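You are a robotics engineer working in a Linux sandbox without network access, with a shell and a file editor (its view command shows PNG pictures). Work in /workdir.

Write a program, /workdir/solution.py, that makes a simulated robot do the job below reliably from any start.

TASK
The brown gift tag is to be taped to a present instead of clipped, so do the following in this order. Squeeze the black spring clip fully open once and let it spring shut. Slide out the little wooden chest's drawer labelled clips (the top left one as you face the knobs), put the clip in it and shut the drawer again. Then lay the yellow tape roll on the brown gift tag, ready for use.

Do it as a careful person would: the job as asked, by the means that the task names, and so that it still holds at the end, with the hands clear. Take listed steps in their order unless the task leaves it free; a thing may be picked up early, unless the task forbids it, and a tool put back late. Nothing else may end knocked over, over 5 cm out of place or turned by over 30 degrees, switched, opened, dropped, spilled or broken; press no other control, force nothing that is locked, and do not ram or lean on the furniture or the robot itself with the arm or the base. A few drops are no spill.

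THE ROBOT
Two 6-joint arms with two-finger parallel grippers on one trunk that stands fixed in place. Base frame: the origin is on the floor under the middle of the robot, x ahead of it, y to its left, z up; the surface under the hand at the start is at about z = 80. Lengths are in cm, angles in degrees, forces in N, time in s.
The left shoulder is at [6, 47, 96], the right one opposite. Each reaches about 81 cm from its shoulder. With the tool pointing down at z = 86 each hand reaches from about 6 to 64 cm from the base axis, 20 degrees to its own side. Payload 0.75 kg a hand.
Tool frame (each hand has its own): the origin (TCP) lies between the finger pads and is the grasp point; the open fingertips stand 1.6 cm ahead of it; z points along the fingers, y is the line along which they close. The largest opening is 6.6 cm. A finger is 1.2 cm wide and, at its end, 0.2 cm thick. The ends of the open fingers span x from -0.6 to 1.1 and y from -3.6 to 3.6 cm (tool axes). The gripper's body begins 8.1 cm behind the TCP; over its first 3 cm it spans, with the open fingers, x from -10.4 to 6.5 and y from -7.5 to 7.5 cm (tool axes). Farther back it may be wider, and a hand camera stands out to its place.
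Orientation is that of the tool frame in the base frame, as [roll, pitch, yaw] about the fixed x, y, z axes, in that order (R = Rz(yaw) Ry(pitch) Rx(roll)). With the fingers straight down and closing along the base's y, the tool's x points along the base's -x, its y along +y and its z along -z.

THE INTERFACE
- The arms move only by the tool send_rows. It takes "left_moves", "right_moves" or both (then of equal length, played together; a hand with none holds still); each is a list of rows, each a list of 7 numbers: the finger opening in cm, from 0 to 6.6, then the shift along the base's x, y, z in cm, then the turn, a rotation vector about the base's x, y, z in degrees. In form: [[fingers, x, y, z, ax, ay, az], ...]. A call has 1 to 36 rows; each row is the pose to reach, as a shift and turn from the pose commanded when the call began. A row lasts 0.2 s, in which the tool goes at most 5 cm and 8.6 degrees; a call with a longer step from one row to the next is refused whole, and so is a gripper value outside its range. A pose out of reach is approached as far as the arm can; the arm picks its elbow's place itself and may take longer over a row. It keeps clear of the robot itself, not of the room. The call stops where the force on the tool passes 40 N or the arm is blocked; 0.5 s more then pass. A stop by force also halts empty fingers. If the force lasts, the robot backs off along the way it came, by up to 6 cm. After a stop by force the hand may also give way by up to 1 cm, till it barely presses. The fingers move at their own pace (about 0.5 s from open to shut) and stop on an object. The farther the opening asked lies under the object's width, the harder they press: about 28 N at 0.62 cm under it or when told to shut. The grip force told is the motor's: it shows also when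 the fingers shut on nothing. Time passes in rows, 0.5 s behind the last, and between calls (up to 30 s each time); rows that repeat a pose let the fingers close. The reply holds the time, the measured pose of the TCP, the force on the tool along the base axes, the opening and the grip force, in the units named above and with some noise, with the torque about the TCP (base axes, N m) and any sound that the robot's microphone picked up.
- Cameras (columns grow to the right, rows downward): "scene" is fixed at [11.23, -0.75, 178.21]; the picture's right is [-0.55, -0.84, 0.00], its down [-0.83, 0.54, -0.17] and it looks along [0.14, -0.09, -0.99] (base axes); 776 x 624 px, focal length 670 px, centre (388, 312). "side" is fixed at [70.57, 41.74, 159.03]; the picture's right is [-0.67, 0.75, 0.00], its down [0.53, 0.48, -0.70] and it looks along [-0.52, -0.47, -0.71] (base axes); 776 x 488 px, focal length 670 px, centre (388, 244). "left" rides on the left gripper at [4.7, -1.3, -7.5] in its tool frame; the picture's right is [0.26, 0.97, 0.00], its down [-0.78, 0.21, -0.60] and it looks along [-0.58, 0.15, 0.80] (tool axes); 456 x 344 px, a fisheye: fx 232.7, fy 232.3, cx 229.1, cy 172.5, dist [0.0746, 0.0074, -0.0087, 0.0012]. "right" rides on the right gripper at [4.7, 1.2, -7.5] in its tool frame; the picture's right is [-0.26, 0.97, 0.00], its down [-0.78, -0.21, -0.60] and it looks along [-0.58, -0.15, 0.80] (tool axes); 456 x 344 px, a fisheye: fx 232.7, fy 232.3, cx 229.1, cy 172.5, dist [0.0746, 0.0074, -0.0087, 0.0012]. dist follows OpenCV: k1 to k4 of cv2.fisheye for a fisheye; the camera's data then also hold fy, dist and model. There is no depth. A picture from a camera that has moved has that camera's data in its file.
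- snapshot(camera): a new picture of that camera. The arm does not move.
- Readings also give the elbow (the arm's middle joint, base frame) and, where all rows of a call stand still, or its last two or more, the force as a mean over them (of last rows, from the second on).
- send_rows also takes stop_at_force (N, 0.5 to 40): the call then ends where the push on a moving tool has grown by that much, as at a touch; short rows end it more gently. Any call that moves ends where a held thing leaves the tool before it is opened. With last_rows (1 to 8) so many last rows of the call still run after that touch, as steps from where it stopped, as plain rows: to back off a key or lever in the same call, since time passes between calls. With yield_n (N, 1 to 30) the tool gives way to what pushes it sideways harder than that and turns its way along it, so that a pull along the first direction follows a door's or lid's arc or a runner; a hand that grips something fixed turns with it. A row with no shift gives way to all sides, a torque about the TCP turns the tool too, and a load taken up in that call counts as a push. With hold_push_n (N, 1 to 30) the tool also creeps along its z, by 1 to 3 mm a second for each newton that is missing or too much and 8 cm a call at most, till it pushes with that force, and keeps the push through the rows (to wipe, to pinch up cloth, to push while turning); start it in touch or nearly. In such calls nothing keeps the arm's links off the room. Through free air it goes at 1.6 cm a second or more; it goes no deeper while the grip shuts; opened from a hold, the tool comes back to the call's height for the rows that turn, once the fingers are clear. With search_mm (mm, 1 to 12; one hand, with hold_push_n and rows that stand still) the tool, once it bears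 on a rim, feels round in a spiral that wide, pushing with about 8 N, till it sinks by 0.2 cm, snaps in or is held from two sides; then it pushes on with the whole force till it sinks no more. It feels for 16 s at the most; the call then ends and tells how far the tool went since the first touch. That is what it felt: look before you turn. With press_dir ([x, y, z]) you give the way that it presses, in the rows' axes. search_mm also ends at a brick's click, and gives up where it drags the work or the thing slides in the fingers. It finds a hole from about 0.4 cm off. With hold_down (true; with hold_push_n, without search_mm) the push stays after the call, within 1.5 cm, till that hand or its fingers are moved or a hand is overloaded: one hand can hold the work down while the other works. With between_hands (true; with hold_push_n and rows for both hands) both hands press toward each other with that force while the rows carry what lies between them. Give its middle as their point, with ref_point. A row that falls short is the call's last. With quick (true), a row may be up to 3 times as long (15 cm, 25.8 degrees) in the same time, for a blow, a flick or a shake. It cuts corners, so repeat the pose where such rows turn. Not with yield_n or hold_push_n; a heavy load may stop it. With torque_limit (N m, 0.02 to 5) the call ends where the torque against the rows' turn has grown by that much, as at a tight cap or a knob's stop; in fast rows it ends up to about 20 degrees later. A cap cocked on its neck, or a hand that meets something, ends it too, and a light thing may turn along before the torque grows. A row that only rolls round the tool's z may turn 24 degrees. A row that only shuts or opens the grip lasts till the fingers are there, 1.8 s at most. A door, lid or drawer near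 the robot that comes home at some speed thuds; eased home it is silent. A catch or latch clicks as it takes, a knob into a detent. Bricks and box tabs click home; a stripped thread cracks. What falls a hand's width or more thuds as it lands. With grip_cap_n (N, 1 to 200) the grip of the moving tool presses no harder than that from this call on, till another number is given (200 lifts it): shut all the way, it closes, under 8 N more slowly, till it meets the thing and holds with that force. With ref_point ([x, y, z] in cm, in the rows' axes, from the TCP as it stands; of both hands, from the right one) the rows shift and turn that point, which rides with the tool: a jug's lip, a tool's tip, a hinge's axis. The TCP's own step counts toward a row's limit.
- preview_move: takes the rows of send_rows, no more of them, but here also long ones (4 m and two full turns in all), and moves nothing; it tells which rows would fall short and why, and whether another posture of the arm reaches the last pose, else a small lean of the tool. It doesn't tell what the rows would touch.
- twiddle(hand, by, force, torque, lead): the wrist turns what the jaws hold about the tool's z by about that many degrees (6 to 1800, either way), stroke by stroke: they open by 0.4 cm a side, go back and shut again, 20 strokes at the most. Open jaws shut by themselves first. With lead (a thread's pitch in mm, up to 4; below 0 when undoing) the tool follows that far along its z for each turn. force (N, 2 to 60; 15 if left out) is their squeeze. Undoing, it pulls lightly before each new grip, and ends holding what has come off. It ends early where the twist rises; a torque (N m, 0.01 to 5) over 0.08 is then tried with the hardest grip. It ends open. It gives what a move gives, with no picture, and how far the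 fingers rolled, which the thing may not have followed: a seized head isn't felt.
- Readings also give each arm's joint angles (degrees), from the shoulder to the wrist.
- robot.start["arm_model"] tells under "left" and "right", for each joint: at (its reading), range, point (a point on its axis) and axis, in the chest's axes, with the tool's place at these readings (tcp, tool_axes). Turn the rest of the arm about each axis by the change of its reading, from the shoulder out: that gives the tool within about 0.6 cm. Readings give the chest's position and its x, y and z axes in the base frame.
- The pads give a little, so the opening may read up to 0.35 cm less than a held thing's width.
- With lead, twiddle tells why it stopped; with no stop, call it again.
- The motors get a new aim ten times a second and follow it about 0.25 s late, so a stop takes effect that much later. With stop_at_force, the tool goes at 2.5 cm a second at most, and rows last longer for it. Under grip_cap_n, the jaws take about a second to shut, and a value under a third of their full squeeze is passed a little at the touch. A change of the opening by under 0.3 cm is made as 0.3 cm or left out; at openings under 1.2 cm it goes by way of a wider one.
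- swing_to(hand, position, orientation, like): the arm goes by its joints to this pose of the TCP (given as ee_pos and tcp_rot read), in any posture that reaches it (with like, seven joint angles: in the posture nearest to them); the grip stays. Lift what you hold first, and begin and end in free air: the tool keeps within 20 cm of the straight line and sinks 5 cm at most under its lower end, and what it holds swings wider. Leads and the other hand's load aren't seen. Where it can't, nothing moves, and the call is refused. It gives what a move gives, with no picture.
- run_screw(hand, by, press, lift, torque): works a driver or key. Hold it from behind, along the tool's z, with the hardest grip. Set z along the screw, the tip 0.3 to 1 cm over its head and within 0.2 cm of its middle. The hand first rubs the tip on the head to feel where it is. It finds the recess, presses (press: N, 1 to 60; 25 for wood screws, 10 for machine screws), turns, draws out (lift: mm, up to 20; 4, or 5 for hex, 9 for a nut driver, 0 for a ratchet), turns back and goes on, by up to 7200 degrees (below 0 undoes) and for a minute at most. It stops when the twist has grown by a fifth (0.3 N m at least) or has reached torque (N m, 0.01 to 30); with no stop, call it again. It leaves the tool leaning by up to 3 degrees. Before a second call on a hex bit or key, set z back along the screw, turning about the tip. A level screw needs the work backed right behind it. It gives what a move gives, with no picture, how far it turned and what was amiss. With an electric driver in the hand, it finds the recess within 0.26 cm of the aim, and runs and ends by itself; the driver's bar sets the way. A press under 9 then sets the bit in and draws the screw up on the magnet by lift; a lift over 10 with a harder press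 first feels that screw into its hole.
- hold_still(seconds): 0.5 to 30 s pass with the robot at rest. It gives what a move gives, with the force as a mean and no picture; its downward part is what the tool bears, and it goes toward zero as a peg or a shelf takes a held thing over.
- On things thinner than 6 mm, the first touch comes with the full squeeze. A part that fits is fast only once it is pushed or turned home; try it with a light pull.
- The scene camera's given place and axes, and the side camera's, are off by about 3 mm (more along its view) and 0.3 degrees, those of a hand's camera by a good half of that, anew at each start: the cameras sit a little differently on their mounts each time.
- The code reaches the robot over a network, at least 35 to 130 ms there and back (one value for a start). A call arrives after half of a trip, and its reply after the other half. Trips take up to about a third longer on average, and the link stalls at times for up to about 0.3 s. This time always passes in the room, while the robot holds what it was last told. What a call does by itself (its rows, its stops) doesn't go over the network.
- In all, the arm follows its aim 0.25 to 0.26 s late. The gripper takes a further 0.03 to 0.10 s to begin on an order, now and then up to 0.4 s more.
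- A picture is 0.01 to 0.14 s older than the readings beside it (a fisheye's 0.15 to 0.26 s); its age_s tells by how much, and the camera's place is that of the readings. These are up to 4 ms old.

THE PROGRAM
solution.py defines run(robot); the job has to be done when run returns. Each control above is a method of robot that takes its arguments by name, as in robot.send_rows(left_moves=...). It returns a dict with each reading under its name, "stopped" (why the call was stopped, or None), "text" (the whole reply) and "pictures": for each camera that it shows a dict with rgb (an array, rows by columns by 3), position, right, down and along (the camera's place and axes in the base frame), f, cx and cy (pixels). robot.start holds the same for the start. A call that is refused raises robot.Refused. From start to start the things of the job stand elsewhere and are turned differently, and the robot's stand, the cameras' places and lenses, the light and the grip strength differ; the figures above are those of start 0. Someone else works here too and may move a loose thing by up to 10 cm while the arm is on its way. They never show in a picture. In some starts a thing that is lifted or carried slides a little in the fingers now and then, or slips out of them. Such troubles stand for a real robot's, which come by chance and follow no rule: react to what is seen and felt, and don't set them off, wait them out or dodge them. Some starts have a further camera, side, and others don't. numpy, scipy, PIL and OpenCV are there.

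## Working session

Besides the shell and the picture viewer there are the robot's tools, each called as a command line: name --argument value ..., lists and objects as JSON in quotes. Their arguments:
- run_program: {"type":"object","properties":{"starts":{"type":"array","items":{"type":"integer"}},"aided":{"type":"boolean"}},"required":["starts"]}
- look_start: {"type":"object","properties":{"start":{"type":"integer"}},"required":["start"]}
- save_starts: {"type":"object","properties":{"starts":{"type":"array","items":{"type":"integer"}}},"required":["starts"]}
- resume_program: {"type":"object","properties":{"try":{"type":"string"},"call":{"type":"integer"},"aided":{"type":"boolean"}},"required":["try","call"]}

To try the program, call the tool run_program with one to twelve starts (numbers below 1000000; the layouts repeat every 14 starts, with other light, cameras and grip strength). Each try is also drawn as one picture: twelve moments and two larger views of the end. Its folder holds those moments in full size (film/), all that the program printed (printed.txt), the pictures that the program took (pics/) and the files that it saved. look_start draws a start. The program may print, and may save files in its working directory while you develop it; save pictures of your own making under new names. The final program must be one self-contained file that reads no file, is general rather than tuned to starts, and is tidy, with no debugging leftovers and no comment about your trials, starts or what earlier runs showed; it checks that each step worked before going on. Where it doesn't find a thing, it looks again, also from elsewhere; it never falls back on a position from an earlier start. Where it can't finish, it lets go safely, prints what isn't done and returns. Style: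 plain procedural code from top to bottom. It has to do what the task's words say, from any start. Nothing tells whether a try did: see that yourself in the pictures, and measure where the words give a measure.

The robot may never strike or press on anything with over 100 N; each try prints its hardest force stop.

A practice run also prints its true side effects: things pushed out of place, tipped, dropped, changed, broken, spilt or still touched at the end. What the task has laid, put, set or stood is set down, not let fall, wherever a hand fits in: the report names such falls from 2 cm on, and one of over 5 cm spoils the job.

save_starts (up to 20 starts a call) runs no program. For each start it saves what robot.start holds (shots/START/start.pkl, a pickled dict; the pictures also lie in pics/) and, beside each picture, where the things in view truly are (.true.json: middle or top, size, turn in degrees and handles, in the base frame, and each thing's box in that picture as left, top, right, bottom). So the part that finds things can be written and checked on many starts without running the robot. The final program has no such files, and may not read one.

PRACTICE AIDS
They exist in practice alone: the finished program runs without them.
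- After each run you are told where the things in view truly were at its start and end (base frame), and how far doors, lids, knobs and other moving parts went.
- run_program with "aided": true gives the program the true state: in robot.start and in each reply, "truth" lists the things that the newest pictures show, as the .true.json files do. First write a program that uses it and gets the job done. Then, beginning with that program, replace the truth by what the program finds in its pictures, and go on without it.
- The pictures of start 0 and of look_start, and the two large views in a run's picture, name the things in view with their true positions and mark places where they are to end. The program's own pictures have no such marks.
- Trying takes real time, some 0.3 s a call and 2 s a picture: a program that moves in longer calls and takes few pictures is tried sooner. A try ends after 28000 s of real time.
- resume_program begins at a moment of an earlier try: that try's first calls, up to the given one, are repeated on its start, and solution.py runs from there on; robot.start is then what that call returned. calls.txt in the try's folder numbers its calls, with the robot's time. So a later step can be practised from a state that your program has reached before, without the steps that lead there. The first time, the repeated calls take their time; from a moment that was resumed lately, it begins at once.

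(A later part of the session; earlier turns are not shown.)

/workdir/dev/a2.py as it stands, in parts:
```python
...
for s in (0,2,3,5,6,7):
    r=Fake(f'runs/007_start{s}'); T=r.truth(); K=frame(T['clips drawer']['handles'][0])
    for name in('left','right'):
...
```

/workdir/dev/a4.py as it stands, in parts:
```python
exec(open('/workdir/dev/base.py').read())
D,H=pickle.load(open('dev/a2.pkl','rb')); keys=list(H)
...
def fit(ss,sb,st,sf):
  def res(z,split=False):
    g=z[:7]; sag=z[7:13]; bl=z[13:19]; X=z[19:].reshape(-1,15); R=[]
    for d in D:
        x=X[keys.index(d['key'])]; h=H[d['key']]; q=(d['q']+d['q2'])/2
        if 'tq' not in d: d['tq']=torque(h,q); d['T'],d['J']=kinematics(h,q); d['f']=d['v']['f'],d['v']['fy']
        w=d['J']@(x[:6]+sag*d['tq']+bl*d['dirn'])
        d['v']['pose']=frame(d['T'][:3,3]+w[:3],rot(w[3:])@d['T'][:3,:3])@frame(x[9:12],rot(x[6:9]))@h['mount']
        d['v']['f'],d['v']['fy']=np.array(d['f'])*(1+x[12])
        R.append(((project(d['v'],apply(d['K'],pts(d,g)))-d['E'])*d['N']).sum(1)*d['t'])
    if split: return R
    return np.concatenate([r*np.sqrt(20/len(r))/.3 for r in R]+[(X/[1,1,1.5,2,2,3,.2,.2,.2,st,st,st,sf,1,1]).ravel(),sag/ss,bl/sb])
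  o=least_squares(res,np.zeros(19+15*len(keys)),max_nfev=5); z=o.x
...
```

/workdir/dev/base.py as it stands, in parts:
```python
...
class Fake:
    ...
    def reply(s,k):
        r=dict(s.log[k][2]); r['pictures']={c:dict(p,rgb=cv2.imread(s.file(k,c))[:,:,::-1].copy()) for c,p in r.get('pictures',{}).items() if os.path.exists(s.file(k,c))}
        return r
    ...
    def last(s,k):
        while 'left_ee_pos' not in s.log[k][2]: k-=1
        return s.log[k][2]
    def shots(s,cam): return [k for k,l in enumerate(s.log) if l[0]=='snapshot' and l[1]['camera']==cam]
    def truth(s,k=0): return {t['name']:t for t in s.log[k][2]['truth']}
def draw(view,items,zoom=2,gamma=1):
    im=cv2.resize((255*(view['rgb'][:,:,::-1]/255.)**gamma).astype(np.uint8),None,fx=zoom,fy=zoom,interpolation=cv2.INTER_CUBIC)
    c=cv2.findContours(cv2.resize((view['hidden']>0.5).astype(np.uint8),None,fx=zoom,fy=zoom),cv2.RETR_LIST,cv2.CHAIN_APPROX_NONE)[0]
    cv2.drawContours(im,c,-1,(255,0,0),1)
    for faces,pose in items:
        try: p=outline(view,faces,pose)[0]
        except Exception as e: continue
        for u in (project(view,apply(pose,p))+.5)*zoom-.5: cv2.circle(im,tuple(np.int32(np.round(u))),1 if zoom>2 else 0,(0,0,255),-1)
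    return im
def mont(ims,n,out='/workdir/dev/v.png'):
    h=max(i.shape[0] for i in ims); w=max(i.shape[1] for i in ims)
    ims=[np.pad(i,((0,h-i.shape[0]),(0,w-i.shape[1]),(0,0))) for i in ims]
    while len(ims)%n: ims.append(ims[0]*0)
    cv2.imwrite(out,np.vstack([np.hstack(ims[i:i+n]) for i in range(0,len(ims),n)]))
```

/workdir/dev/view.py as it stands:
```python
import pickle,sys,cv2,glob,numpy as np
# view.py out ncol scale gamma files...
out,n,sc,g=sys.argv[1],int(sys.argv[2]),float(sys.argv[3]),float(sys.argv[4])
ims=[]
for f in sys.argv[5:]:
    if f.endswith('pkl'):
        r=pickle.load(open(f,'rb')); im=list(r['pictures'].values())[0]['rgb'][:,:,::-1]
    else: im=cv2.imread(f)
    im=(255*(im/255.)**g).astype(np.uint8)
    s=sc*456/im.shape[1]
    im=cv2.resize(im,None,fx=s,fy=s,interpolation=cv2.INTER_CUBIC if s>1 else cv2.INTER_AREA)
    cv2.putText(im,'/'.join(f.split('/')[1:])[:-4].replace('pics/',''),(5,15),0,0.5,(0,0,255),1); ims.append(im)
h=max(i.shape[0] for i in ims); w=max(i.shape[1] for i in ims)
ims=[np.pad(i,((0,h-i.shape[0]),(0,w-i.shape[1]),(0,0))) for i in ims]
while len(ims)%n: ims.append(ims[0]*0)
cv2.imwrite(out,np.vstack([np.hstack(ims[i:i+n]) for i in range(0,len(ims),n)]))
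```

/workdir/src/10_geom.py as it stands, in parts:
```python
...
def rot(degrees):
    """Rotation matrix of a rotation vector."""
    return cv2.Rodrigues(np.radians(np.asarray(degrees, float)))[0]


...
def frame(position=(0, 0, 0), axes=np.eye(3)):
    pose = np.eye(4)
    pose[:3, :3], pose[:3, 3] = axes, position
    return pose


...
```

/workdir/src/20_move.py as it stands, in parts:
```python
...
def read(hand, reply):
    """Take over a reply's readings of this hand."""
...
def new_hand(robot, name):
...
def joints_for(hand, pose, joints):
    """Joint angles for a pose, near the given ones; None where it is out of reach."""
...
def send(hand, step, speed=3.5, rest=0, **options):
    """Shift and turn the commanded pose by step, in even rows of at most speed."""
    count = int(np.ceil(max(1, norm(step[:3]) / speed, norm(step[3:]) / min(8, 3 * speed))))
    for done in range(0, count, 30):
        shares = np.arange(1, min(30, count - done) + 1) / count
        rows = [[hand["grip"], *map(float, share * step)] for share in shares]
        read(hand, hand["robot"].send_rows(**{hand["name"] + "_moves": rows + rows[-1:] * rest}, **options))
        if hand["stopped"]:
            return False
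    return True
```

```bash
cd /workdir; export OMP_NUM_THREADS=1; sed -i 's/\.2,\.2,\.2,st/3,3,3,st/' dev/a4.py; python dev/a4.py .001 .001 1 .0001 12 & python dev/a4.py 2 1 1 .0001 12 > /tmp/o2; wait; cat /tmp/o2
```

```text
geom [0.014, 0.024, 0.02, 0.006, -0.238, 0.005, 1.091] sag [ 0. -0.  0.  0.  0.  0.] backlash [-0.01 -0.01 -0.01 -0.   -0.01  0.  ] cost 8163.27060949622
(0, 'left') [-0.36 -1.02  0.1  -0.83  1.99  1.3  -0.23 -0.46 -1.31  0.31 -0.72 -0.67 -0.  ] [0.89 0.7  0.34 0.76 0.71]
(0, 'right') [ 1.   -0.37 -0.95 -0.94 -0.93 -1.37 -0.14  0.2  -1.32  0.73 -0.13 -1.2  -0.  ] [0.99 0.42 1.48 1.41]
(2, 'left') [-1.32 -2.17  1.27  1.2  -0.6  -1.76 -0.   -1.18  1.79  1.3  -1.64 -1.26 -0.  ] [0.74 1.17 1.35 3.1  2.89]
(2, 'right') [ 1.53 -0.22 -1.51 -2.56 -0.61  1.27 -0.5   0.24  1.3   0.26  0.26 -1.13 -0.  ] [0.66 0.5  1.49 1.73]
(3, 'left') [-0.51 -1.15  0.79  1.58 -0.16 -2.57 -0.47 -0.47  2.56 -0.03 -0.27 -0.98 -0.  ] [0.82 0.69 0.76 0.56 0.61]
(3, 'right') [-0.72 -0.5  -0.27 -0.12  1.17  1.39 -0.29 -0.07  1.38  0.27  0.16 -0.83 -0.  ] [0.84 0.64 0.71 0.84]
(5, 'left') [ 0.05 -1.29  0.7  -2.43  0.56 -0.83 -0.03 -0.41  0.81  0.5  -1.28 -0.97 -0.  ] [0.56 0.91 0.9  1.88 1.82]
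(5, 'right') [-0.59 -1.26  0.39  1.29 -0.37 -0.32  1.88  0.52 -0.32  0.3   0.33 -0.7  -0.  ] [1.44 0.93 1.43 1.61]
(6, 'left') [-0.66 -1.39  0.61  1.21  1.14 -1.   -0.21 -0.69  1.    0.35 -0.48 -0.6  -0.  ] [0.75 0.67 0.76 1.17 1.16]
(6, 'right') [ 0.41 -0.89 -0.67 -0.44  0.01  0.42  0.75  0.36  0.43  0.53  0.12 -0.72 -0.  ] [0.97 0.49 0.98 1.1 ]
(7, 'left') [-0.98 -1.19  0.96  0.53  0.8  -0.33  0.18 -0.29  0.33  0.09 -0.74 -0.95 -0.  ] [0.55 0.32 0.57 1.16 1.12]
(7, 'right') [-0.01 -0.59  0.61 -2.21  2.68 -0.62  0.72 -0.26 -0.62 -0.45  0.47 -0.58 -0.  ] [1.18 1.05 0.65 0.69]
[-0.18 -1.    0.17 -0.31  0.47 -0.37  0.14 -0.21  0.5   0.35 -0.33 -0.88 -0.   -0.   -0.  ] [0.79 0.51 0.81 1.45 1.07 1.21 0.65 0.46 1.16 0.4  0.64 0.22 0.   0.   0.  ]
geom [-0.006, -0.001, -0.0, -0.019, -0.133, -0.28, 1.367] sag [-0.   -0.41  0.1   1.99 -1.12  0.  ] backlash [-0.21 -0.26 -0.28 -0.37 -0.17 -0.14] cost 3845.763109172976
(0, 'left') [-0.87 -0.71  0.27 -0.89  1.53  1.04 -0.55 -1.03 -0.98  0.35 -1.24 -0.4  -0.  ] [0.56 0.67 0.58 1.06 1.57]
(0, 'right') [ 0.32  0.84 -1.77 -1.25 -1.34 -1.65 -0.55  0.73 -1.35  0.47 -0.39 -1.26 -0.  ] [0.5  0.5  1.59 1.2 ]
(2, 'left') [-1.18 -1.33  1.26  0.85 -0.96 -1.59 -0.18 -1.12  1.74  0.57 -1.61 -0.81 -0.  ] [0.49 0.77 0.89 2.   1.92]
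(2, 'right') [ 1.2   0.71 -2.08 -2.64 -0.96  0.92 -0.68 -0.04  0.95  0.22 -0.18 -1.11 -0.  ] [0.42 0.58 0.47 0.61]
(3, 'left') [-0.41 -0.53  0.63  1.08 -0.51 -2.44 -0.79  0.06  2.41 -0.5  -0.27 -0.46 -0.  ] [0.65 0.74 0.59 0.7  0.82]
(3, 'right') [-0.98  0.26 -0.54  0.28  0.97  1.1  -0.17 -0.29  1.11 -0.24  0.08 -0.81 -0.  ] [0.49 0.49 0.52 0.42]
(5, 'left') [ 0.3  -0.33  0.36 -2.9   0.29 -0.66 -0.28 -0.06  0.68 -0.08 -1.08 -0.5  -0.  ] [0.37 0.38 0.61 0.81 0.84]
(5, 'right') [-0.76 -0.61  0.57  0.89 -1.4  -0.38  2.29  0.05 -0.34  0.02 -0.1  -0.42 -0.  ] [0.82 0.55 0.97 0.81]
(6, 'left') [-0.81  0.06  0.38  0.87  0.79 -0.79 -0.11 -0.59  0.79 -0.47 -0.63 -0.75 -0.  ] [0.44 0.35 0.38 0.48 0.53]
(6, 'right') [ 0.05  0.28 -0.61 -1.02 -0.79  0.62  0.87  0.27  0.79 -0.11  0.07 -0.83 -0.  ] [0.6  0.57 0.96 0.87]
(7, 'left') [-1.   -0.59  1.05  0.05  0.4  -0.11 -0.06  0.38  0.13 -0.61 -0.93 -0.59 -0.  ] [0.68 0.62 0.3  0.53 0.4 ]
(7, 'right') [-0.3   0.27  0.25 -2.37  2.21 -0.9   0.73 -0.47 -0.88 -0.61  0.18 -0.47 -0.  ] [0.56 0.38 0.93 0.62]
[-0.37 -0.14 -0.02 -0.59  0.02 -0.4   0.04 -0.18  0.42 -0.08 -0.51 -0.7  -0.    0.   -0.  ] [0.68 0.62 1.   1.41 1.14 1.11 0.83 0.53 1.09 0.4  0.56 0.27 0.   0.   0.  ]
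```

```bash
cd /workdir; cat > dev/a5.py <<'E'
exec(open('/workdir/dev/base.py').read())
import matplotlib; matplotlib.use('Agg'); import matplotlib.pyplot as plt
fig,ax=plt.subplots(2,6,figsize=(15,5.5))
for s,c in zip((0,2,3,5,6,7),'rgbcmk'):
    r=Fake(f'runs/007_start{s}')
    for name in('left','right'):
        h=new_hand(r,name); cmd=h['read'].copy(); qc=h['joints']; q=joints_for(h,h['read'],h['joints'])
        for n,k,rep in r.log[1:]:
            if n!='send_rows' or name+'_moves' not in k: continue
            st=np.array(k[name+'_moves'][-1][1:]); cmd=frame(cmd[:3,3]+st[:3],rot(st[3:])@cmd[:3,:3]); read(h,rep)
            q2=joints_for(h,h['read'],h['joints']); qc2=joints_for(h,cmd,q2)
            if qc2 is None or q2 is None: print('fail',s,name); break
            for j in range(6):
                ax[0,j].plot(np.arcsinh(q2[j]-q[j]),qc2[j]-q2[j],c+('.' if name=='left' else '+'),ms=4)
                if abs(qc2[j]-qc[j])<4: ax[1,j].plot(qc2[j]-qc[j],q2[j]-q[j],c+'.',ms=4)
            q,qc=q2,qc2
for a in ax.ravel(): a.grid()
plt.tight_layout(); plt.savefig('dev/v.png',dpi=95)
E
python dev/a5.py && echo ok
```

```text
Traceback (most recent call last):
  File "/workdir/dev/a5.py", line 2, in <module>
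    import matplotlib; matplotlib.use('Agg'); import matplotlib.pyplot as plt
    ^^^^^^^^^^^^^^^^^
ModuleNotFoundError: No module named 'matplotlib'
```

```bash
cd /workdir; cat >> dev/base.py <<'E'
def scatter(pts,xr,yr,w=250,h=230):
    im=np.full((h,w,3),255,np.uint8); f=lambda x,y:(int((x-xr[0])/(xr[1]-xr[0])*w),int(h-(y-yr[0])/(yr[1]-yr[0])*h))
    for y in range(int(np.ceil(yr[0])),int(yr[1])+1): cv2.line(im,f(xr[0],y),f(xr[1],y),(0,0,0) if y==0 else (210,210,210))
    for x in range(int(np.ceil(xr[0])),int(xr[1])+1): cv2.line(im,f(x,yr[0]),f(x,yr[1]),(0,0,0) if x==0 else (210,210,210))
    C=[(0,0,255),(0,160,0),(255,0,0),(200,200,0),(255,0,255),(0,0,0)]
    for x,y,c in pts: cv2.circle(im,f(x,y),2,C[c%6],-1)
    return np.pad(im,((2,2),(2,2),(0,0)))
E
cat > dev/a5.py <<'E'
exec(open('/workdir/dev/base.py').read())
A=[[] for _ in range(6)];B=[[] for _ in range(6)]
for c,s in enumerate((0,2,3,5,6,7)):
    r=Fake(f'runs/007_start{s}')
    for name in('left','right'):
        h=new_hand(r,name); cmd=h['read'].copy(); qc=h['joints']; q=joints_for(h,h['read'],h['joints'])
        for n,k,rep in r.log[1:]:
            if n!='send_rows' or name+'_moves' not in k: continue
            st=np.array(k[name+'_moves'][-1][1:]); cmd=frame(cmd[:3,3]+st[:3],rot(st[3:])@cmd[:3,:3]); read(h,rep)
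            q2=joints_for(h,h['read'],h['joints']); qc2=joints_for(h,cmd,q2)
            if qc2 is None or q2 is None: print('fail',s,name); break
            for j in range(6):
                A[j].append((np.arcsinh(q2[j]-q[j]),qc2[j]-q2[j],c))
                if abs(qc2[j]-qc[j])<4: B[j].append((qc2[j]-qc[j],q2[j]-q[j],c))
            q,qc=q2,qc2
mont([scatter(a,(-5,5),(-3,3)) for a in A]+[scatter(b,(-3,3),(-3,3)) for b in B],6)
E
python dev/a5.py && echo ok
```

```text
ok
```

View /workdir/dev/v.png

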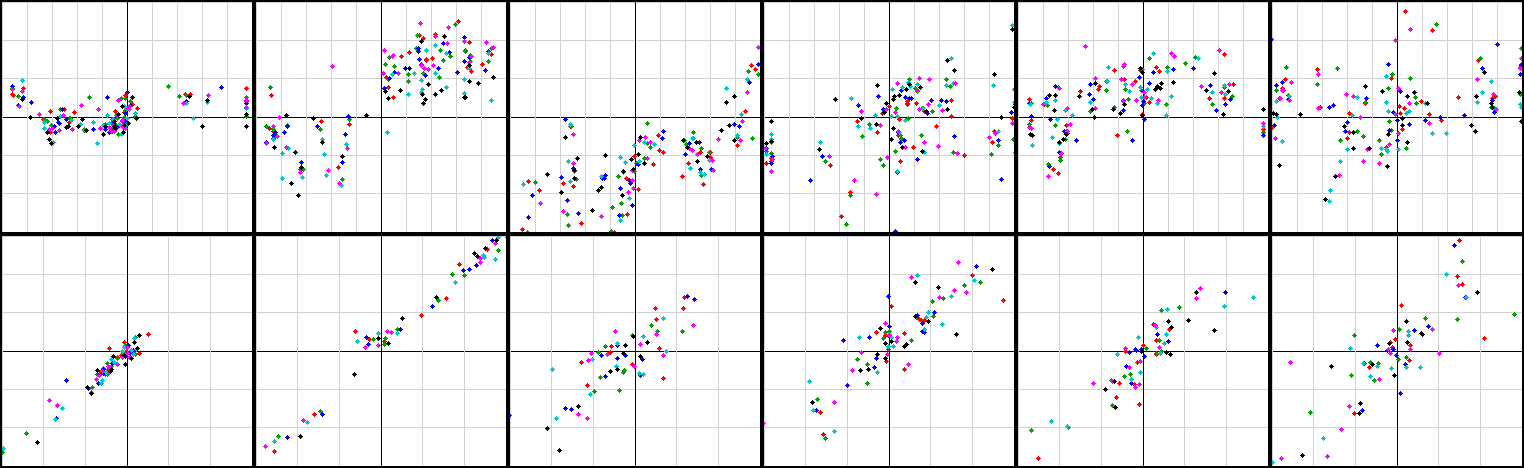

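```bash
cd /workdir; ls runs/004_start1/*.pkl runs/005_start1/*.pkl | tr '\n' ' '; python dev/view.py dev/v.png 4 0.9 0.7 $(ls runs/004_start1/*.pkl | grep -E "left|right" | tail -6) $(ls runs/005_start1/*.pkl | grep -E "left|right" | head -6) && echo ok
```

```text
runs/004_start1/00_pre_left.pkl runs/004_start1/01_pre_left.pkl runs/004_start1/02_at_left.pkl runs/004_start1/03_shut_left.pkl runs/004_start1/04_lift_left.pkl runs/004_start1/05_pres_left.pkl runs/004_start1/06_mouthside_right.pkl runs/004_start1/07_mouthside_right.pkl runs/004_start1/08_mouthside_side.pkl runs/004_start1/09_leverside_right.pkl runs/004_start1/10_leverside_right.pkl runs/004_start1/11_leverside_left.pkl runs/004_start1/12_leverside_side.pkl runs/005_start1/00_near_right.pkl runs/005_start1/01_in_right.pkl runs/005_start1/02_sq_right.pkl runs/005_start1/03_sq_left.pkl runs/005_start1/04_open_right.pkl runs/005_start1/05_open_left.pkl ok
```

View /workdir/dev/v.png

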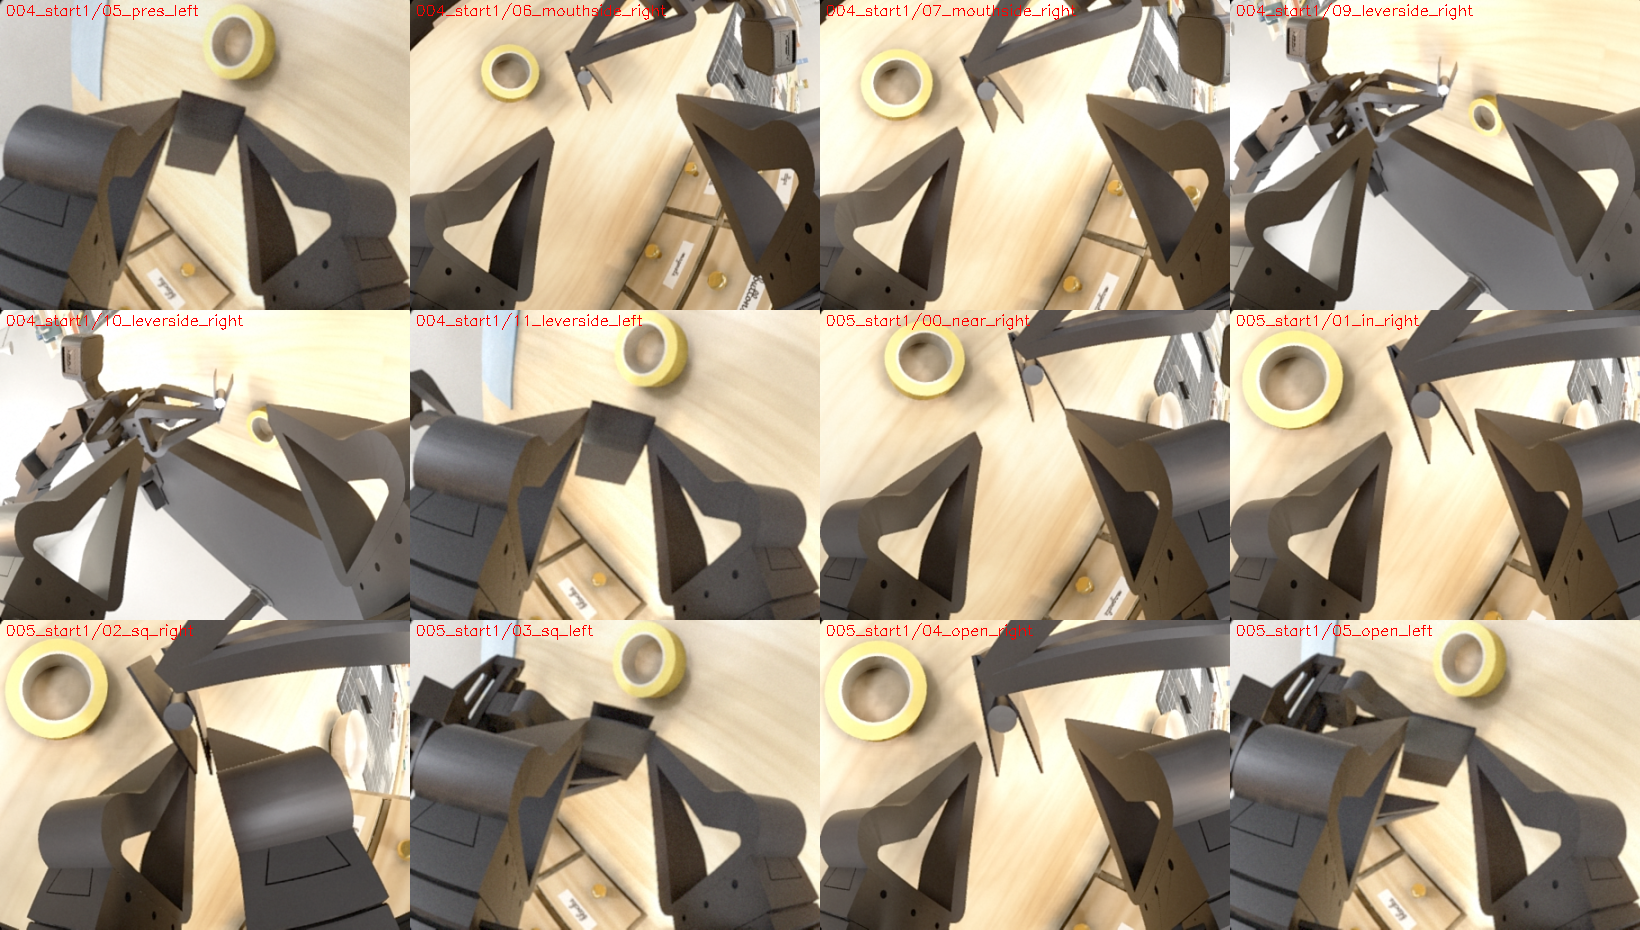

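```bash
cd /workdir; cat > src/00_head.py <<'E'
"""Squeeze the spring clip, put it away in the clips drawer, and lay the tape roll on the gift tag.

Lengths are in cm, angles in degrees, forces in N. A pose is a 4 x 4 matrix in the base frame.
Things are found by fitting their outlines to pictures. The left hand holds the clip while the
right one pinches it; the left hand then works the drawer and lays the tape.
"""
import itertools

import cv2
import numpy as np
from numpy.linalg import inv, norm
from scipy.ndimage import map_coordinates
from scipy.optimize import least_squares
from scipy.spatial.transform import Rotation

TABLE = 80.0
WIDE = 6.6

# Half the play that friction leaves in each joint, and how far each joint's reading may be off.
JOINT_PLAY = np.array([0.2, 0.55, 0.3, 0.25, 0.25, 0.25])
JOINT_DOUBT = np.array([0.8, 0.8, 1.2, 1.8, 1.8, 3.0])

# The corners of a finger in the tool frame, with y counted from the gripping face.
FINGER = np.array([[0.83, 0, 1.67], [-0.13, 0, 1.68], [-2.45, 0.62, -4.9], [1.87, 0.55, -3.38],
                   [1.87, 2.36, -3.38], [0.83, 0.29, 1.67], [3.0, 0.7, -5.4], [3.0, 2.8, -5.4],
                   [-2.45, 0.9, -8.1], [3.0, 0.9, -8.1], [-2.45, 6.0, -8.1], [3.0, 6.0, -8.1],
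                   [-2.45, 2.8, -4.9], [3.0, 5.5, -5.4]])
FINGER_FACES = [[0, 1, 2, 3], [0, 5, 4, 3]]
FINGER_SOLIDS = FINGER_FACES + [[2, 3, 4, 6, 7, 12], [2, 6, 7, 8, 9, 10, 11, 12, 13]]

# The clip: x runs from its mouth to its levers, y along its hinge, z up from its flat plate.
CLIP_WIDTH = 3.2
CLIP_PLATE = [[-2.2, 0], [2.4, 0], [2.4, 0.09], [-2.2, 0.09]]
CLIP_JAW = [[-2.2, 0.09], [-0.28, 1.12], [2.4, 1.8], [2.4, 1.89], [-0.3, 1.21], [-2.2, 0.17]]
CLIP_HINGE, CLIP_BARREL = np.array([0, 0, 0.65]), 0.55

TAPE_RADIUS, TAPE_CORE, TAPE_HEIGHT = 2.4, 1.7, 1.5
TAG_RIM = [[-4, -2.3], [2.95, -2.3], [4, -1.22], [4, 1.22], [2.95, 2.3], [-4, 2.3]]

# The chest: the origin is the head of its top left knob with the drawer shut; x points into
# the chest, y to the left and z up.
KNOB_HEIGHT = 11.2
DRAWER_PLACES = np.array([[0, -10.8 * column, -7.9 * row] for row in range(2) for column in range(3)])
LABEL = np.array([[1.45, -2.52, 2.08], [1.45, 2.52, 2.08], [1.45, 2.52, 3.54], [1.45, -2.52, 3.54]])


E
cat > src/10_geom.py <<'E'
# ---------------------------------------------------------------- frames

def rot(degrees):
    """Rotation matrix of a rotation vector."""
    return cv2.Rodrigues(np.radians(np.asarray(degrees, float)))[0]


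def frame(position=(0, 0, 0), axes=np.eye(3)):
    pose = np.eye(4)
    pose[:3, :3], pose[:3, 3] = axes, position
    return pose


def apply(pose, points):
    return np.asarray(points, float) @ pose[:3, :3].T + pose[:3, 3]


def gap(start, end):
    """Shift and turn from one pose to another, in base axes."""
    turn = Rotation.from_matrix(end[:3, :3] @ start[:3, :3].T)
    return np.r_[end[:3, 3] - start[:3, 3], turn.as_rotvec(degrees=True)]


def moved(pose, shift, turn=(0, 0, 0)):
    """A pose shifted, and turned about its own origin, in base axes."""
    return frame(pose[:3, 3] + shift, rot(turn) @ pose[:3, :3])


def heading(vector):
    return np.degrees(np.arctan2(vector[1], vector[0]))


def leaning(yaw, tilt):
    """Tool axes with the fingers down, swung by tilt toward the heading yaw."""
    return rot([0, 0, yaw]) @ rot([0, -tilt, 0]) @ np.diag([-1.0, 1.0, -1.0])


def grid(*axes):
    return np.array(list(itertools.product(*axes)), float)


def steps(reach, step):
    """Even steps from -reach to reach."""
    return step * np.arange(-round(reach / step), round(reach / step) + 1)


# ---------------------------------------------------------------- shapes

def circle(radius, count, height=0.0):
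    angles = np.arange(count) * 2 * np.pi / count
    return np.c_[radius * np.cos(angles), radius * np.sin(angles), np.full(count, height)]


def strip(first, second):
    """The four-cornered faces between two closed rims."""
    return list(np.stack([first, np.roll(first, -1, 0), np.roll(second, -1, 0), second], 1))


def rim(face, spacing):
    """Points all round a polygon, and the way the rim runs at each."""
    points, ways = [], []
    for a, b in zip(face, np.roll(face, -1, 0)):
        count = max(1, round(norm(b - a) / spacing))
        points.append(a + np.outer((np.arange(count) + 0.5) / count, b - a))
        ways.append(np.tile((b - a) / norm(b - a), (count, 1)))
    return np.vstack(points), np.vstack(ways)


def shape(faces):
    """A body given by its faces, made ready for drawing its outline."""
    points, ways = (np.vstack(part) for part in zip(*(rim(face, 0.25) for face in faces)))
    single = np.unique(points.round(3), axis=0, return_index=True)[1]
    borders = [np.linspace(face, np.roll(face, -1, 0), 5, False, axis=1).reshape(-1, 3) for face in faces]
    return {"points": points[single], "ways": ways[single], "borders": np.vstack(borders),
            "ends": np.cumsum([len(border) for border in borders])[:-1]}


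def bands(face, inward, outward):
    """Pairs of points just inside and just outside a flat convex polygon."""
    points, ways = rim(face, 0.8)
    normals = np.cross(ways, np.cross(face[1] - face[0], face[2] - face[1]))
    normals /= norm(normals, axis=1, keepdims=True)
    return np.stack([points - inward * normals, points + outward * normals])


def fingers(parts, opening):
    """These parts of a finger, for both fingers at an opening."""
    return [(FINGER[part] + [0, opening / 2, 0]) * [1, side, 1] for side in (1, -1) for part in parts]


def clip_faces():
    faces = []
    for profile in (CLIP_PLATE, CLIP_JAW, circle(CLIP_BARREL, 10)[:, :2] + CLIP_HINGE[::2]):
        ends = [np.insert(np.array(profile, float), 1, side * CLIP_WIDTH / 2, 1) for side in (1, -1)]
        faces += ends + strip(*ends)
    return faces


def tape_faces():
    """The yellow of the roll as it is seen from its -x side."""
    top = circle(TAPE_RADIUS, 32, TAPE_HEIGHT)
    return strip(top, circle(TAPE_CORE, 32, TAPE_HEIGHT)) + strip(top, circle(TAPE_RADIUS, 32))[7:25]


# Each thing is low in its blend of red, green and blue, by at least its contrast. Its bands,
# tried at its yaws, tell roughly where it is; its rests are the ways in which it can lie there.
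CLIP = {"blend": (1, 0, 0), "contrast": 0.1, "shape": shape(clip_faces()), "yaws": range(0, 180, 20),
        "bands": bands(np.array([[-2.3, -1.6, 0.8], [2.3, -1.6, 0.8], [2.3, 1.6, 0.8], [-2.3, 1.6, 0.8]]),
                       0.7, 0.9),
        "rests": [frame(axes=rot([0, 0, yaw])) @ rest for yaw in (0, 180) for rest in (
            frame(), frame([-0.2, 0, 1.25], rot([180, 0, 0]) @ rot([0, 14.1, 0])),
            frame([0, 0.7, 1.6], rot([90, 0, 0])), frame([0, -0.7, 1.6], rot([-90, 0, 0])))]}
TAPE = {"blend": (0, -1, 1), "contrast": 0.04, "shape": shape(tape_faces()), "yaws": [0], "rests": [frame()],
        "bands": np.stack([np.vstack([circle(radius, 16, TAPE_HEIGHT) for radius in radii])
                           for radii in ((2.05, 2.05), (3.6, 1.2))])}
TAG = {"blend": (0.3, 0, 1), "contrast": 0.03, "shape": shape([np.insert(TAG_RIM, 2, 0, 1)]),
       "yaws": range(0, 180, 15), "bands": bands(np.insert(TAG_RIM, 2, 0, 1), 0.6, 0.6),
       "rests": [frame(), frame(axes=rot([0, 0, 180]))]}
LABELS = {"blend": (1, 0, -1), "contrast": 0.04, "shape": shape([LABEL + place for place in DRAWER_PLACES]),
          "bands": np.hstack([bands(LABEL + place, 0.6, 0.6)[:, ::2] for place in DRAWER_PLACES])}


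E
cat > src/30_see.py <<'E'
# ---------------------------------------------------------------- pictures

def camera_pose(picture):
    return frame(picture["position"], np.transpose([picture["right"], picture["down"], picture["along"]]))


def snapshot(robot, camera):
    view = dict(robot.snapshot(camera=camera)["pictures"][camera])
    view["pose"] = camera_pose(view)
    view["hidden"] = np.zeros(view["rgb"].shape[:2], bool)
    return view


def project(view, points):
    """Pixels of points given in the base frame."""
    x, y, z = np.moveaxis(apply(inv(view["pose"]), points), -1, 0)
    if view.get("model") == "fisheye":
        radius = np.hypot(x, y) + 1e-9
        angle = np.minimum(np.arctan2(radius, z), 1.6)
        scale = angle * np.polyval(np.r_[view["dist"][::-1], 1], angle ** 2) / radius
    else:
        scale = 1 / np.maximum(z, 1e-3)
    return np.stack([view["f"] * scale * x + view["cx"],
                     view.get("fy", view["f"]) * scale * y + view["cy"]], -1)


def hide(view, solids, pose, margin=3):
    """The view with the pixels masked that these convex solids cover."""
    mask = np.zeros(view["hidden"].shape, np.uint8)
    for corners in solids:
        edges = [np.linspace(a, b, 5) for a, b in itertools.combinations(corners, 2)]
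        pixels = project(view, apply(pose, np.vstack(edges)))
        cv2.fillConvexPoly(mask, cv2.convexHull(np.int32(np.clip(pixels, -2000, 2000).round())), 1)
    disc = cv2.getStructuringElement(cv2.MORPH_ELLIPSE, (2 * margin + 1, 2 * margin + 1))
    return dict(view, hidden=view["hidden"] | (cv2.dilate(mask, disc) > 0))


def look(hand):
    """A new picture of this hand's camera, with its own fingers masked."""
    view = snapshot(hand["robot"], hand["name"])
    view["pose"] = hand["pose"] @ hand["mount"]
    return hide(view, fingers(FINGER_SOLIDS, hand["opening"]), hand["pose"])


def channel(view, thing):
    """The thing's blend of colours in units of its contrast; not a number where it is masked."""
    smooth = cv2.GaussianBlur(view["rgb"].astype(np.float32), (0, 0), 0.6)
    image = smooth @ np.float32(thing["blend"]) / np.percentile(smooth[::4, ::4, 0], 85)
    return np.where(view["hidden"], np.nan, image / thing["contrast"])


def sample(image, pixels, order=1):
    return map_coordinates(image, [pixels[..., 1], pixels[..., 0]], order=order, cval=np.nan)


def outline(view, body, pose):
    """Points of a shape that lie on its silhouette, with their outward normals in the picture."""
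    pixels = project(view, apply(pose, body["points"]))
    normals = (project(view, apply(pose, body["points"] + 0.01 * body["ways"])) - pixels)[:, ::-1] * [1, -1]
    normals /= norm(normals, axis=1, keepdims=True) + 1e-9
    borders = project(view, apply(pose, body["borders"]))
    corner = borders.min(0) - 3
    zoom = min(6.0, 700 / (borders.max(0) - corner).max())
    mask = np.zeros(((borders.max(0) - corner + 3) * zoom + 1).astype(int)[::-1], np.float32)
    for border in np.split(np.int32((borders - corner) * zoom * 16), body["ends"]):
        cv2.fillPoly(mask, [border], 1.0, shift=4)
    ahead, behind = (sample(mask, (pixels - corner) * zoom + way * normals) > 0.5 for way in (2.5, -2.5))
    keep = ahead != behind
    return body["points"][keep], np.where(ahead[:, None], -normals, normals)[keep]


def find_edges(image, pixels, normals, reach):
    """Where the image rises most along each normal, and how far that edge is trusted (0 to 1)."""
    offsets = steps(reach + 1, 0.25)
    profile = sample(image, pixels[:, None] + offsets[:, None] * normals[:, None])
    rise, offsets = np.nan_to_num(profile[:, 8:] - profile[:, :-8]), offsets[4:-4]
    best = np.argmax(rise * (1 - 0.5 * (offsets / reach) ** 2), 1)
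    height = rise[np.arange(len(best)), best]
    near = np.maximum(rise - 0.6 * height[:, None], 0) * (abs(offsets - offsets[best, None]) <= 2)
    found = (near @ offsets) / (near.sum(1) + 1e-9)
    return pixels + found[:, None] * normals, np.clip(height - 0.5, 0, 1)


def align(view, image, body, start, doubt, reach, axes=np.eye(3)):
    """Fit a shape to the edges within reach of its outline, beginning at the pose start.

    doubt tells how far start may be off, along and about the given axes.
    Returns a score from 0 to 1, the share of the outline that lies on an edge, and the pose.
    """
    ways, step = np.kron(np.eye(2), axes) * doubt, np.zeros(6)
    scale = view["f"] / norm(start[:3, 3] - view["pose"][:3, 3])

    def place(trial):
        return moved(start, *np.split(ways @ trial, 2))

    for width in np.maximum(2, reach * scale * np.array([1, 0.6, 0.3, 0.1, 0])):
        points, normals = outline(view, body, place(step))
        pixels = project(view, apply(place(step), points))
        seen = np.isfinite(sample(image, pixels + 2 * normals) + sample(image, pixels - 2 * normals))
        if seen.sum() < 10:
            return 0.0, start
        points, normals = points[seen], normals[seen]
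        edges, trust = find_edges(image, pixels[seen], normals, width)
        tried = step + 0.01 * np.vstack([np.zeros(6), np.eye(6)])
        misses = np.array([((project(view, apply(place(t), points)) - edges) * normals).sum(1) for t in tried])
        slope, change = (misses[1:] - misses[0]).T * 100, np.zeros(6)
        for _ in range(5):
            miss = misses[0] + slope @ change
            weighed = slope.T * trust * min(1.0, 50 / len(points)) / ((width / 3) ** 2 + miss ** 2)
            change = -np.linalg.solve(weighed @ slope + np.eye(6), weighed @ misses[0] + step)
        step = step + change
    share = np.mean(trust / (1 + (miss / 1.2) ** 4))
    return share * min(1.0, seen.mean() / 0.5) / (1 + (step @ step / 80) ** 2), place(step)


def best_fit(view, image, body, starts, doubt, reach, axes=np.eye(3)):
    return max((align(view, image, body, start, doubt, reach, axes) for start in starts),
               key=lambda fit: fit[0], default=(0.0, None))


def scan(view, image, thing, poses, shifts, count):
    """The shifted poses, at most count, at which the thing's bands show the most contrast."""
    scores = []
    for pose in poses:
        inner, outer = sample(image, project(view, apply(pose, thing["bands"])[:, None] + shifts[:, None]), 0)
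        scores.append(np.nan_to_num(np.tanh((outer - inner) / 4)).mean(1))
    turns, scores, found = np.argmax(scores, 0), np.max(scores, 0), []
    least = max(0.15, 0.6 * scores.max())
    while len(found) < count and scores.max() > least:
        best = np.argmax(scores)
        found.append(moved(poses[turns[best]], shifts[best]))
        scores[norm(shifts - shifts[best], axis=1) < 2] = 0
    return found


E
cat > src/40_find.py <<'E'
# ---------------------------------------------------------------- finding things

def locate_camera(hand):
    """Find where the camera sits on the hand from the outline of its open fingers."""
    view = dict(snapshot(hand["robot"], hand["name"]), pose=hand["mount"])
    tips = shape(fingers(FINGER_FACES, hand["opening"]))
    front = tips["points"][:, 2] > -1.6
    tips.update(points=tips["points"][front], ways=tips["ways"][front])
    score, tool = align(view, channel(view, CLIP), tips, frame(), [0.25] * 3 + [0.15] * 3, 0.5)
    if score > 0.6:
        hand["mount"] = inv(tool) @ hand["mount"]
    return score > 0.6


def find(view, thing, near, reach):
    """Score and pose of a thing that lies level with the point near, within reach (x, y) of it."""
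    image = channel(view, thing)
    shifts = grid(steps(reach[0], 0.5), steps(reach[1], 0.5), [0])
    places = scan(view, image, thing, [frame(near, rot([0, 0, yaw])) for yaw in thing["yaws"]], shifts, 3)
    if thing is TAPE:
        places = [facing(view, place) for place in places]
    starts = [place @ rest for place in places for rest in thing["rests"]]
    return best_fit(view, image, thing["shape"], starts, [1, 1, 0.4, 1.5, 1.5, 15], 0.8)


def facing(view, tape):
    """The tape's pose, turned about its axis to show its -x side to the camera."""
    return tape @ frame(axes=rot([0, 0, heading(-apply(inv(tape), view["pose"][:3, 3]))]))


def find_chest(view):
    """Score and pose of the chest, sought by its six labels all over the far side of the table."""
    image = channel(view, LABELS)
    poses = [frame([54, 5, TABLE + KNOB_HEIGHT], rot([0, 0, yaw]) @ rot([roll, 0, 0]))
             for yaw in steps(12, 12) for roll in steps(7, 3.5)]
    starts = scan(view, image, LABELS, poses, grid(steps(12, 1), steps(18, 1), steps(2, 1)), 6)
    return best_fit(view, image, LABELS["shape"], starts, [3, 3, 3, 6, 6, 10], 1.0)


E
cat > src/20_move.py <<'E'
# ---------------------------------------------------------------- arms

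def kinematics(hand, joints):
    """The tool's pose at these joint angles, and its shift and turn for a degree of each joint."""
    link, pivots, axes = np.eye(4), [], []
    for pivot, axis, angle in zip(hand["pivots"], hand["axes"], joints - hand["zero"]):
        pivots.append(apply(link, pivot))
        axes.append(link[:3, :3] @ axis)
        turn = rot(axis * angle)
        link = link @ frame(pivot - turn @ pivot, turn)
    pose = link @ hand["home"]
    return pose, np.vstack([np.radians(np.cross(axes, pose[:3, 3] - pivots)).T, np.transpose(axes)])


def solve(hand, pose, joints):
    """Joint angles for a pose, near the given ones, and whether they reach it."""
    weights = np.repeat([1, 0.3], 3)
    for _ in range(25):
        now, slope = kinematics(hand, joints)
        miss, slope = gap(now, pose) * weights, slope * weights[:, None]
        if abs(miss).max() < 0.005:
            return joints, True
        step = np.linalg.solve(slope.T @ slope + 1e-4 * np.eye(6), slope.T @ miss)
        joints = joints + step * min(1, 25 / abs(step).max())
    return joints, False


def posture(hand, pose):
    """The readings of the joints at which the tool truly has this pose; None if it is out of easy reach."""
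    joints = np.array([hand["zero"][0], 15, 90, 0, 70, 0.0])
    now, slope = kinematics(hand, joints)
    shoulder = hand["pivots"][0]
    joints[0] += slope[5, 0] * (heading(pose[:3, 3] - shoulder) - heading(now[:3, 3] - shoulder))
    now, slope = kinematics(hand, joints)
    joints[5] = gap(now, pose)[3:] @ slope[3:, 5]
    joints, reached = solve(hand, pose, joints)
    joints = (joints - hand["bias"] + 180) % 360 - 180
    low, high = hand["range"].T
    easy = (joints > low + 6).all() and (joints < high - 6).all() and joints[2] > 25 and joints[4] > 12
    return joints if reached and easy else None


def read(hand, reply):
    """Take over a reply's readings of this hand."""
    name = hand["name"]
    axes = Rotation.from_euler("xyz", reply[name + "_tcp_rot"], degrees=True).as_matrix()
    hand["read"] = frame(reply[name + "_ee_pos"], axes)
    hand["joints"] = solve(hand, hand["read"], np.delete(reply[name + "_joint angles"], 2))[0]
    hand["pose"] = kinematics(hand, hand["joints"] + hand["bias"])[0]
    hand["opening"] = reply[name + "_opening"]


def new_hand(robot, name):
    model = robot.start["arm_model"][name]
    trunk = frame(robot.start["chest position"], np.transpose(robot.start["chest axes"]))
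    hand = {"robot": robot, "name": name, "side": 1 if name == "left" else -1,
            "grip": WIDE, "load": None, "bias": np.zeros(6), "lead": np.zeros(6),
            "zero": np.delete(model["at"], 2), "range": np.delete(model["range"], 2, 0),
            "pivots": apply(trunk, np.delete(model["point"], 2, 0)),
            "axes": np.delete(model["axis"], 2, 0) @ trunk[:3, :3].T,
            "home": trunk @ frame(model["tcp"], np.transpose(model["tool_axes"]))}
    read(hand, robot.start)
    hand["mount"] = inv(hand["read"]) @ camera_pose(robot.start["pictures"][name])
    return hand


E
python - <<'E'
s=open('/workdir/dev/base.py').read()
s=s.replace("cv2.resize((view['hidden']>0.5)","cv2.resize(view['hidden']")
open('/workdir/dev/base.py','w').write(s)
E
cat > dev/b1.py <<'E'
exec(open('/workdir/dev/base.py').read())
S={}
for s in (0,2,3,5,6,7):
    r=Fake(f'runs/007_start{s}'); T=r.truth(); K=frame(T['clips drawer']['handles'][0])
    r.k=r.shots('scene')[0]; v=snapshot(r,'scene'); t=time.time(); o=[]
    for th,n in((CLIP,'spring clip'),(TAPE,'yellow paper tape roll'),(TAG,'kraft gift tag')):
        sc,p=find(v,th,[38,5,80],[18,33]); o.append('%.2f %s'%(sc,None if p is None else p[:2,3]-T[n]['centre'][:2]))
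    print(s,o,'%.1fs'%(time.time()-t))
    for name in('left','right'):
        h=new_hand(r,name); ks=r.shots(name)
        r.k=ks[0]; read(h,r.last(r.k)); ok=locate_camera(h); t=time.time()
        sc,p=find_chest(look(h)); print('  ',name,ok,h['mount'][:3,3],'%.2f'%sc,gap(K,p),'%.1fs'%(time.time()-t))
E
OMP_NUM_THREADS=1 python dev/b1.py
```

```text
0 ['0.99 [-0.23  0.46]', '0.97 [-0.2   0.39]', '0.88 [-0.15  0.37]'] 0.7s
   left True [ 4.74 -1.24 -7.59] 0.99 [-1.21 -1.43 -0.41  1.48 -0.69 -3.13] 0.5s
   right True [ 4.83  1.35 -7.64] 1.00 [ 1.83 -1.91 -0.78  0.03  0.81 -3.41] 0.5s
2 ['1.00 [ 0.31 -0.16]', '0.97 [ 0.46 -0.15]', '1.00 [ 0.47 -0.23]'] 0.6s
   left True [ 4.87 -1.13 -7.57] 1.00 [ 1.17  0.04  0.46 -0.25 -0.86  1.52] 0.5s
   right True [ 4.78  1.33 -7.44] 1.00 [ 1.05 -3.11 -3.26 -3.8   1.84 -1.57] 0.5s
3 ['1.00 [-0.93  0.1 ]', '0.98 [-0.81 -0.05]', '0.94 [-0.78 -0.01]'] 0.7s
   left True [ 4.72 -1.01 -7.44] 1.00 [ 0.66 -0.66  0.6  -2.94 -0.29  1.98] 0.5s
   right True [ 4.72  1.39 -7.64] 0.99 [-1.29  1.13 -0.65 -2.14 -0.84  3.11] 0.5s
5 ['1.00 [-0.41 -0.37]', '0.98 [-0.38 -0.44]', '0.98 [-0.27 -0.39]'] 0.7s
   left True [ 4.65 -1.21 -7.36] 1.00 [-0.07  0.5  -1.21 -1.31  1.81  1.68] 0.5s
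   right True [ 4.75  1.31 -7.4 ] 1.00 [ 0.26  1.47  0.95 -0.12 -1.68  1.02] 0.5s
6 ['1.00 [-0.41  0.07]', '0.99 [-0.39  0.03]', '0.99 [-0.26  0.05]'] 0.6s
   left True [ 4.74 -1.27 -7.59] 1.00 [-0.02 -1.6   0.72 -0.72 -1.07 -0.63] 0.5s
   right True [ 4.79  0.99 -7.45] 1.00 [ 0.39 -0.28 -0.97 -2.22 -0.4   0.13] 0.5s
7 ['0.99 [-0.15 -0.38]', '0.92 [ 0.04 -0.49]', '0.88 [ 0.01 -0.41]'] 0.7s
   left True [ 4.61 -1.1  -7.5 ] 1.00 [-0.01 -1.15  0.51 -0.59 -0.6  -1.14] 0.5s
   right True [ 4.45  1.17 -7.22] 1.00 [-1.86  1.81  0.7   3.44  1.76  0.59] 0.5s
```

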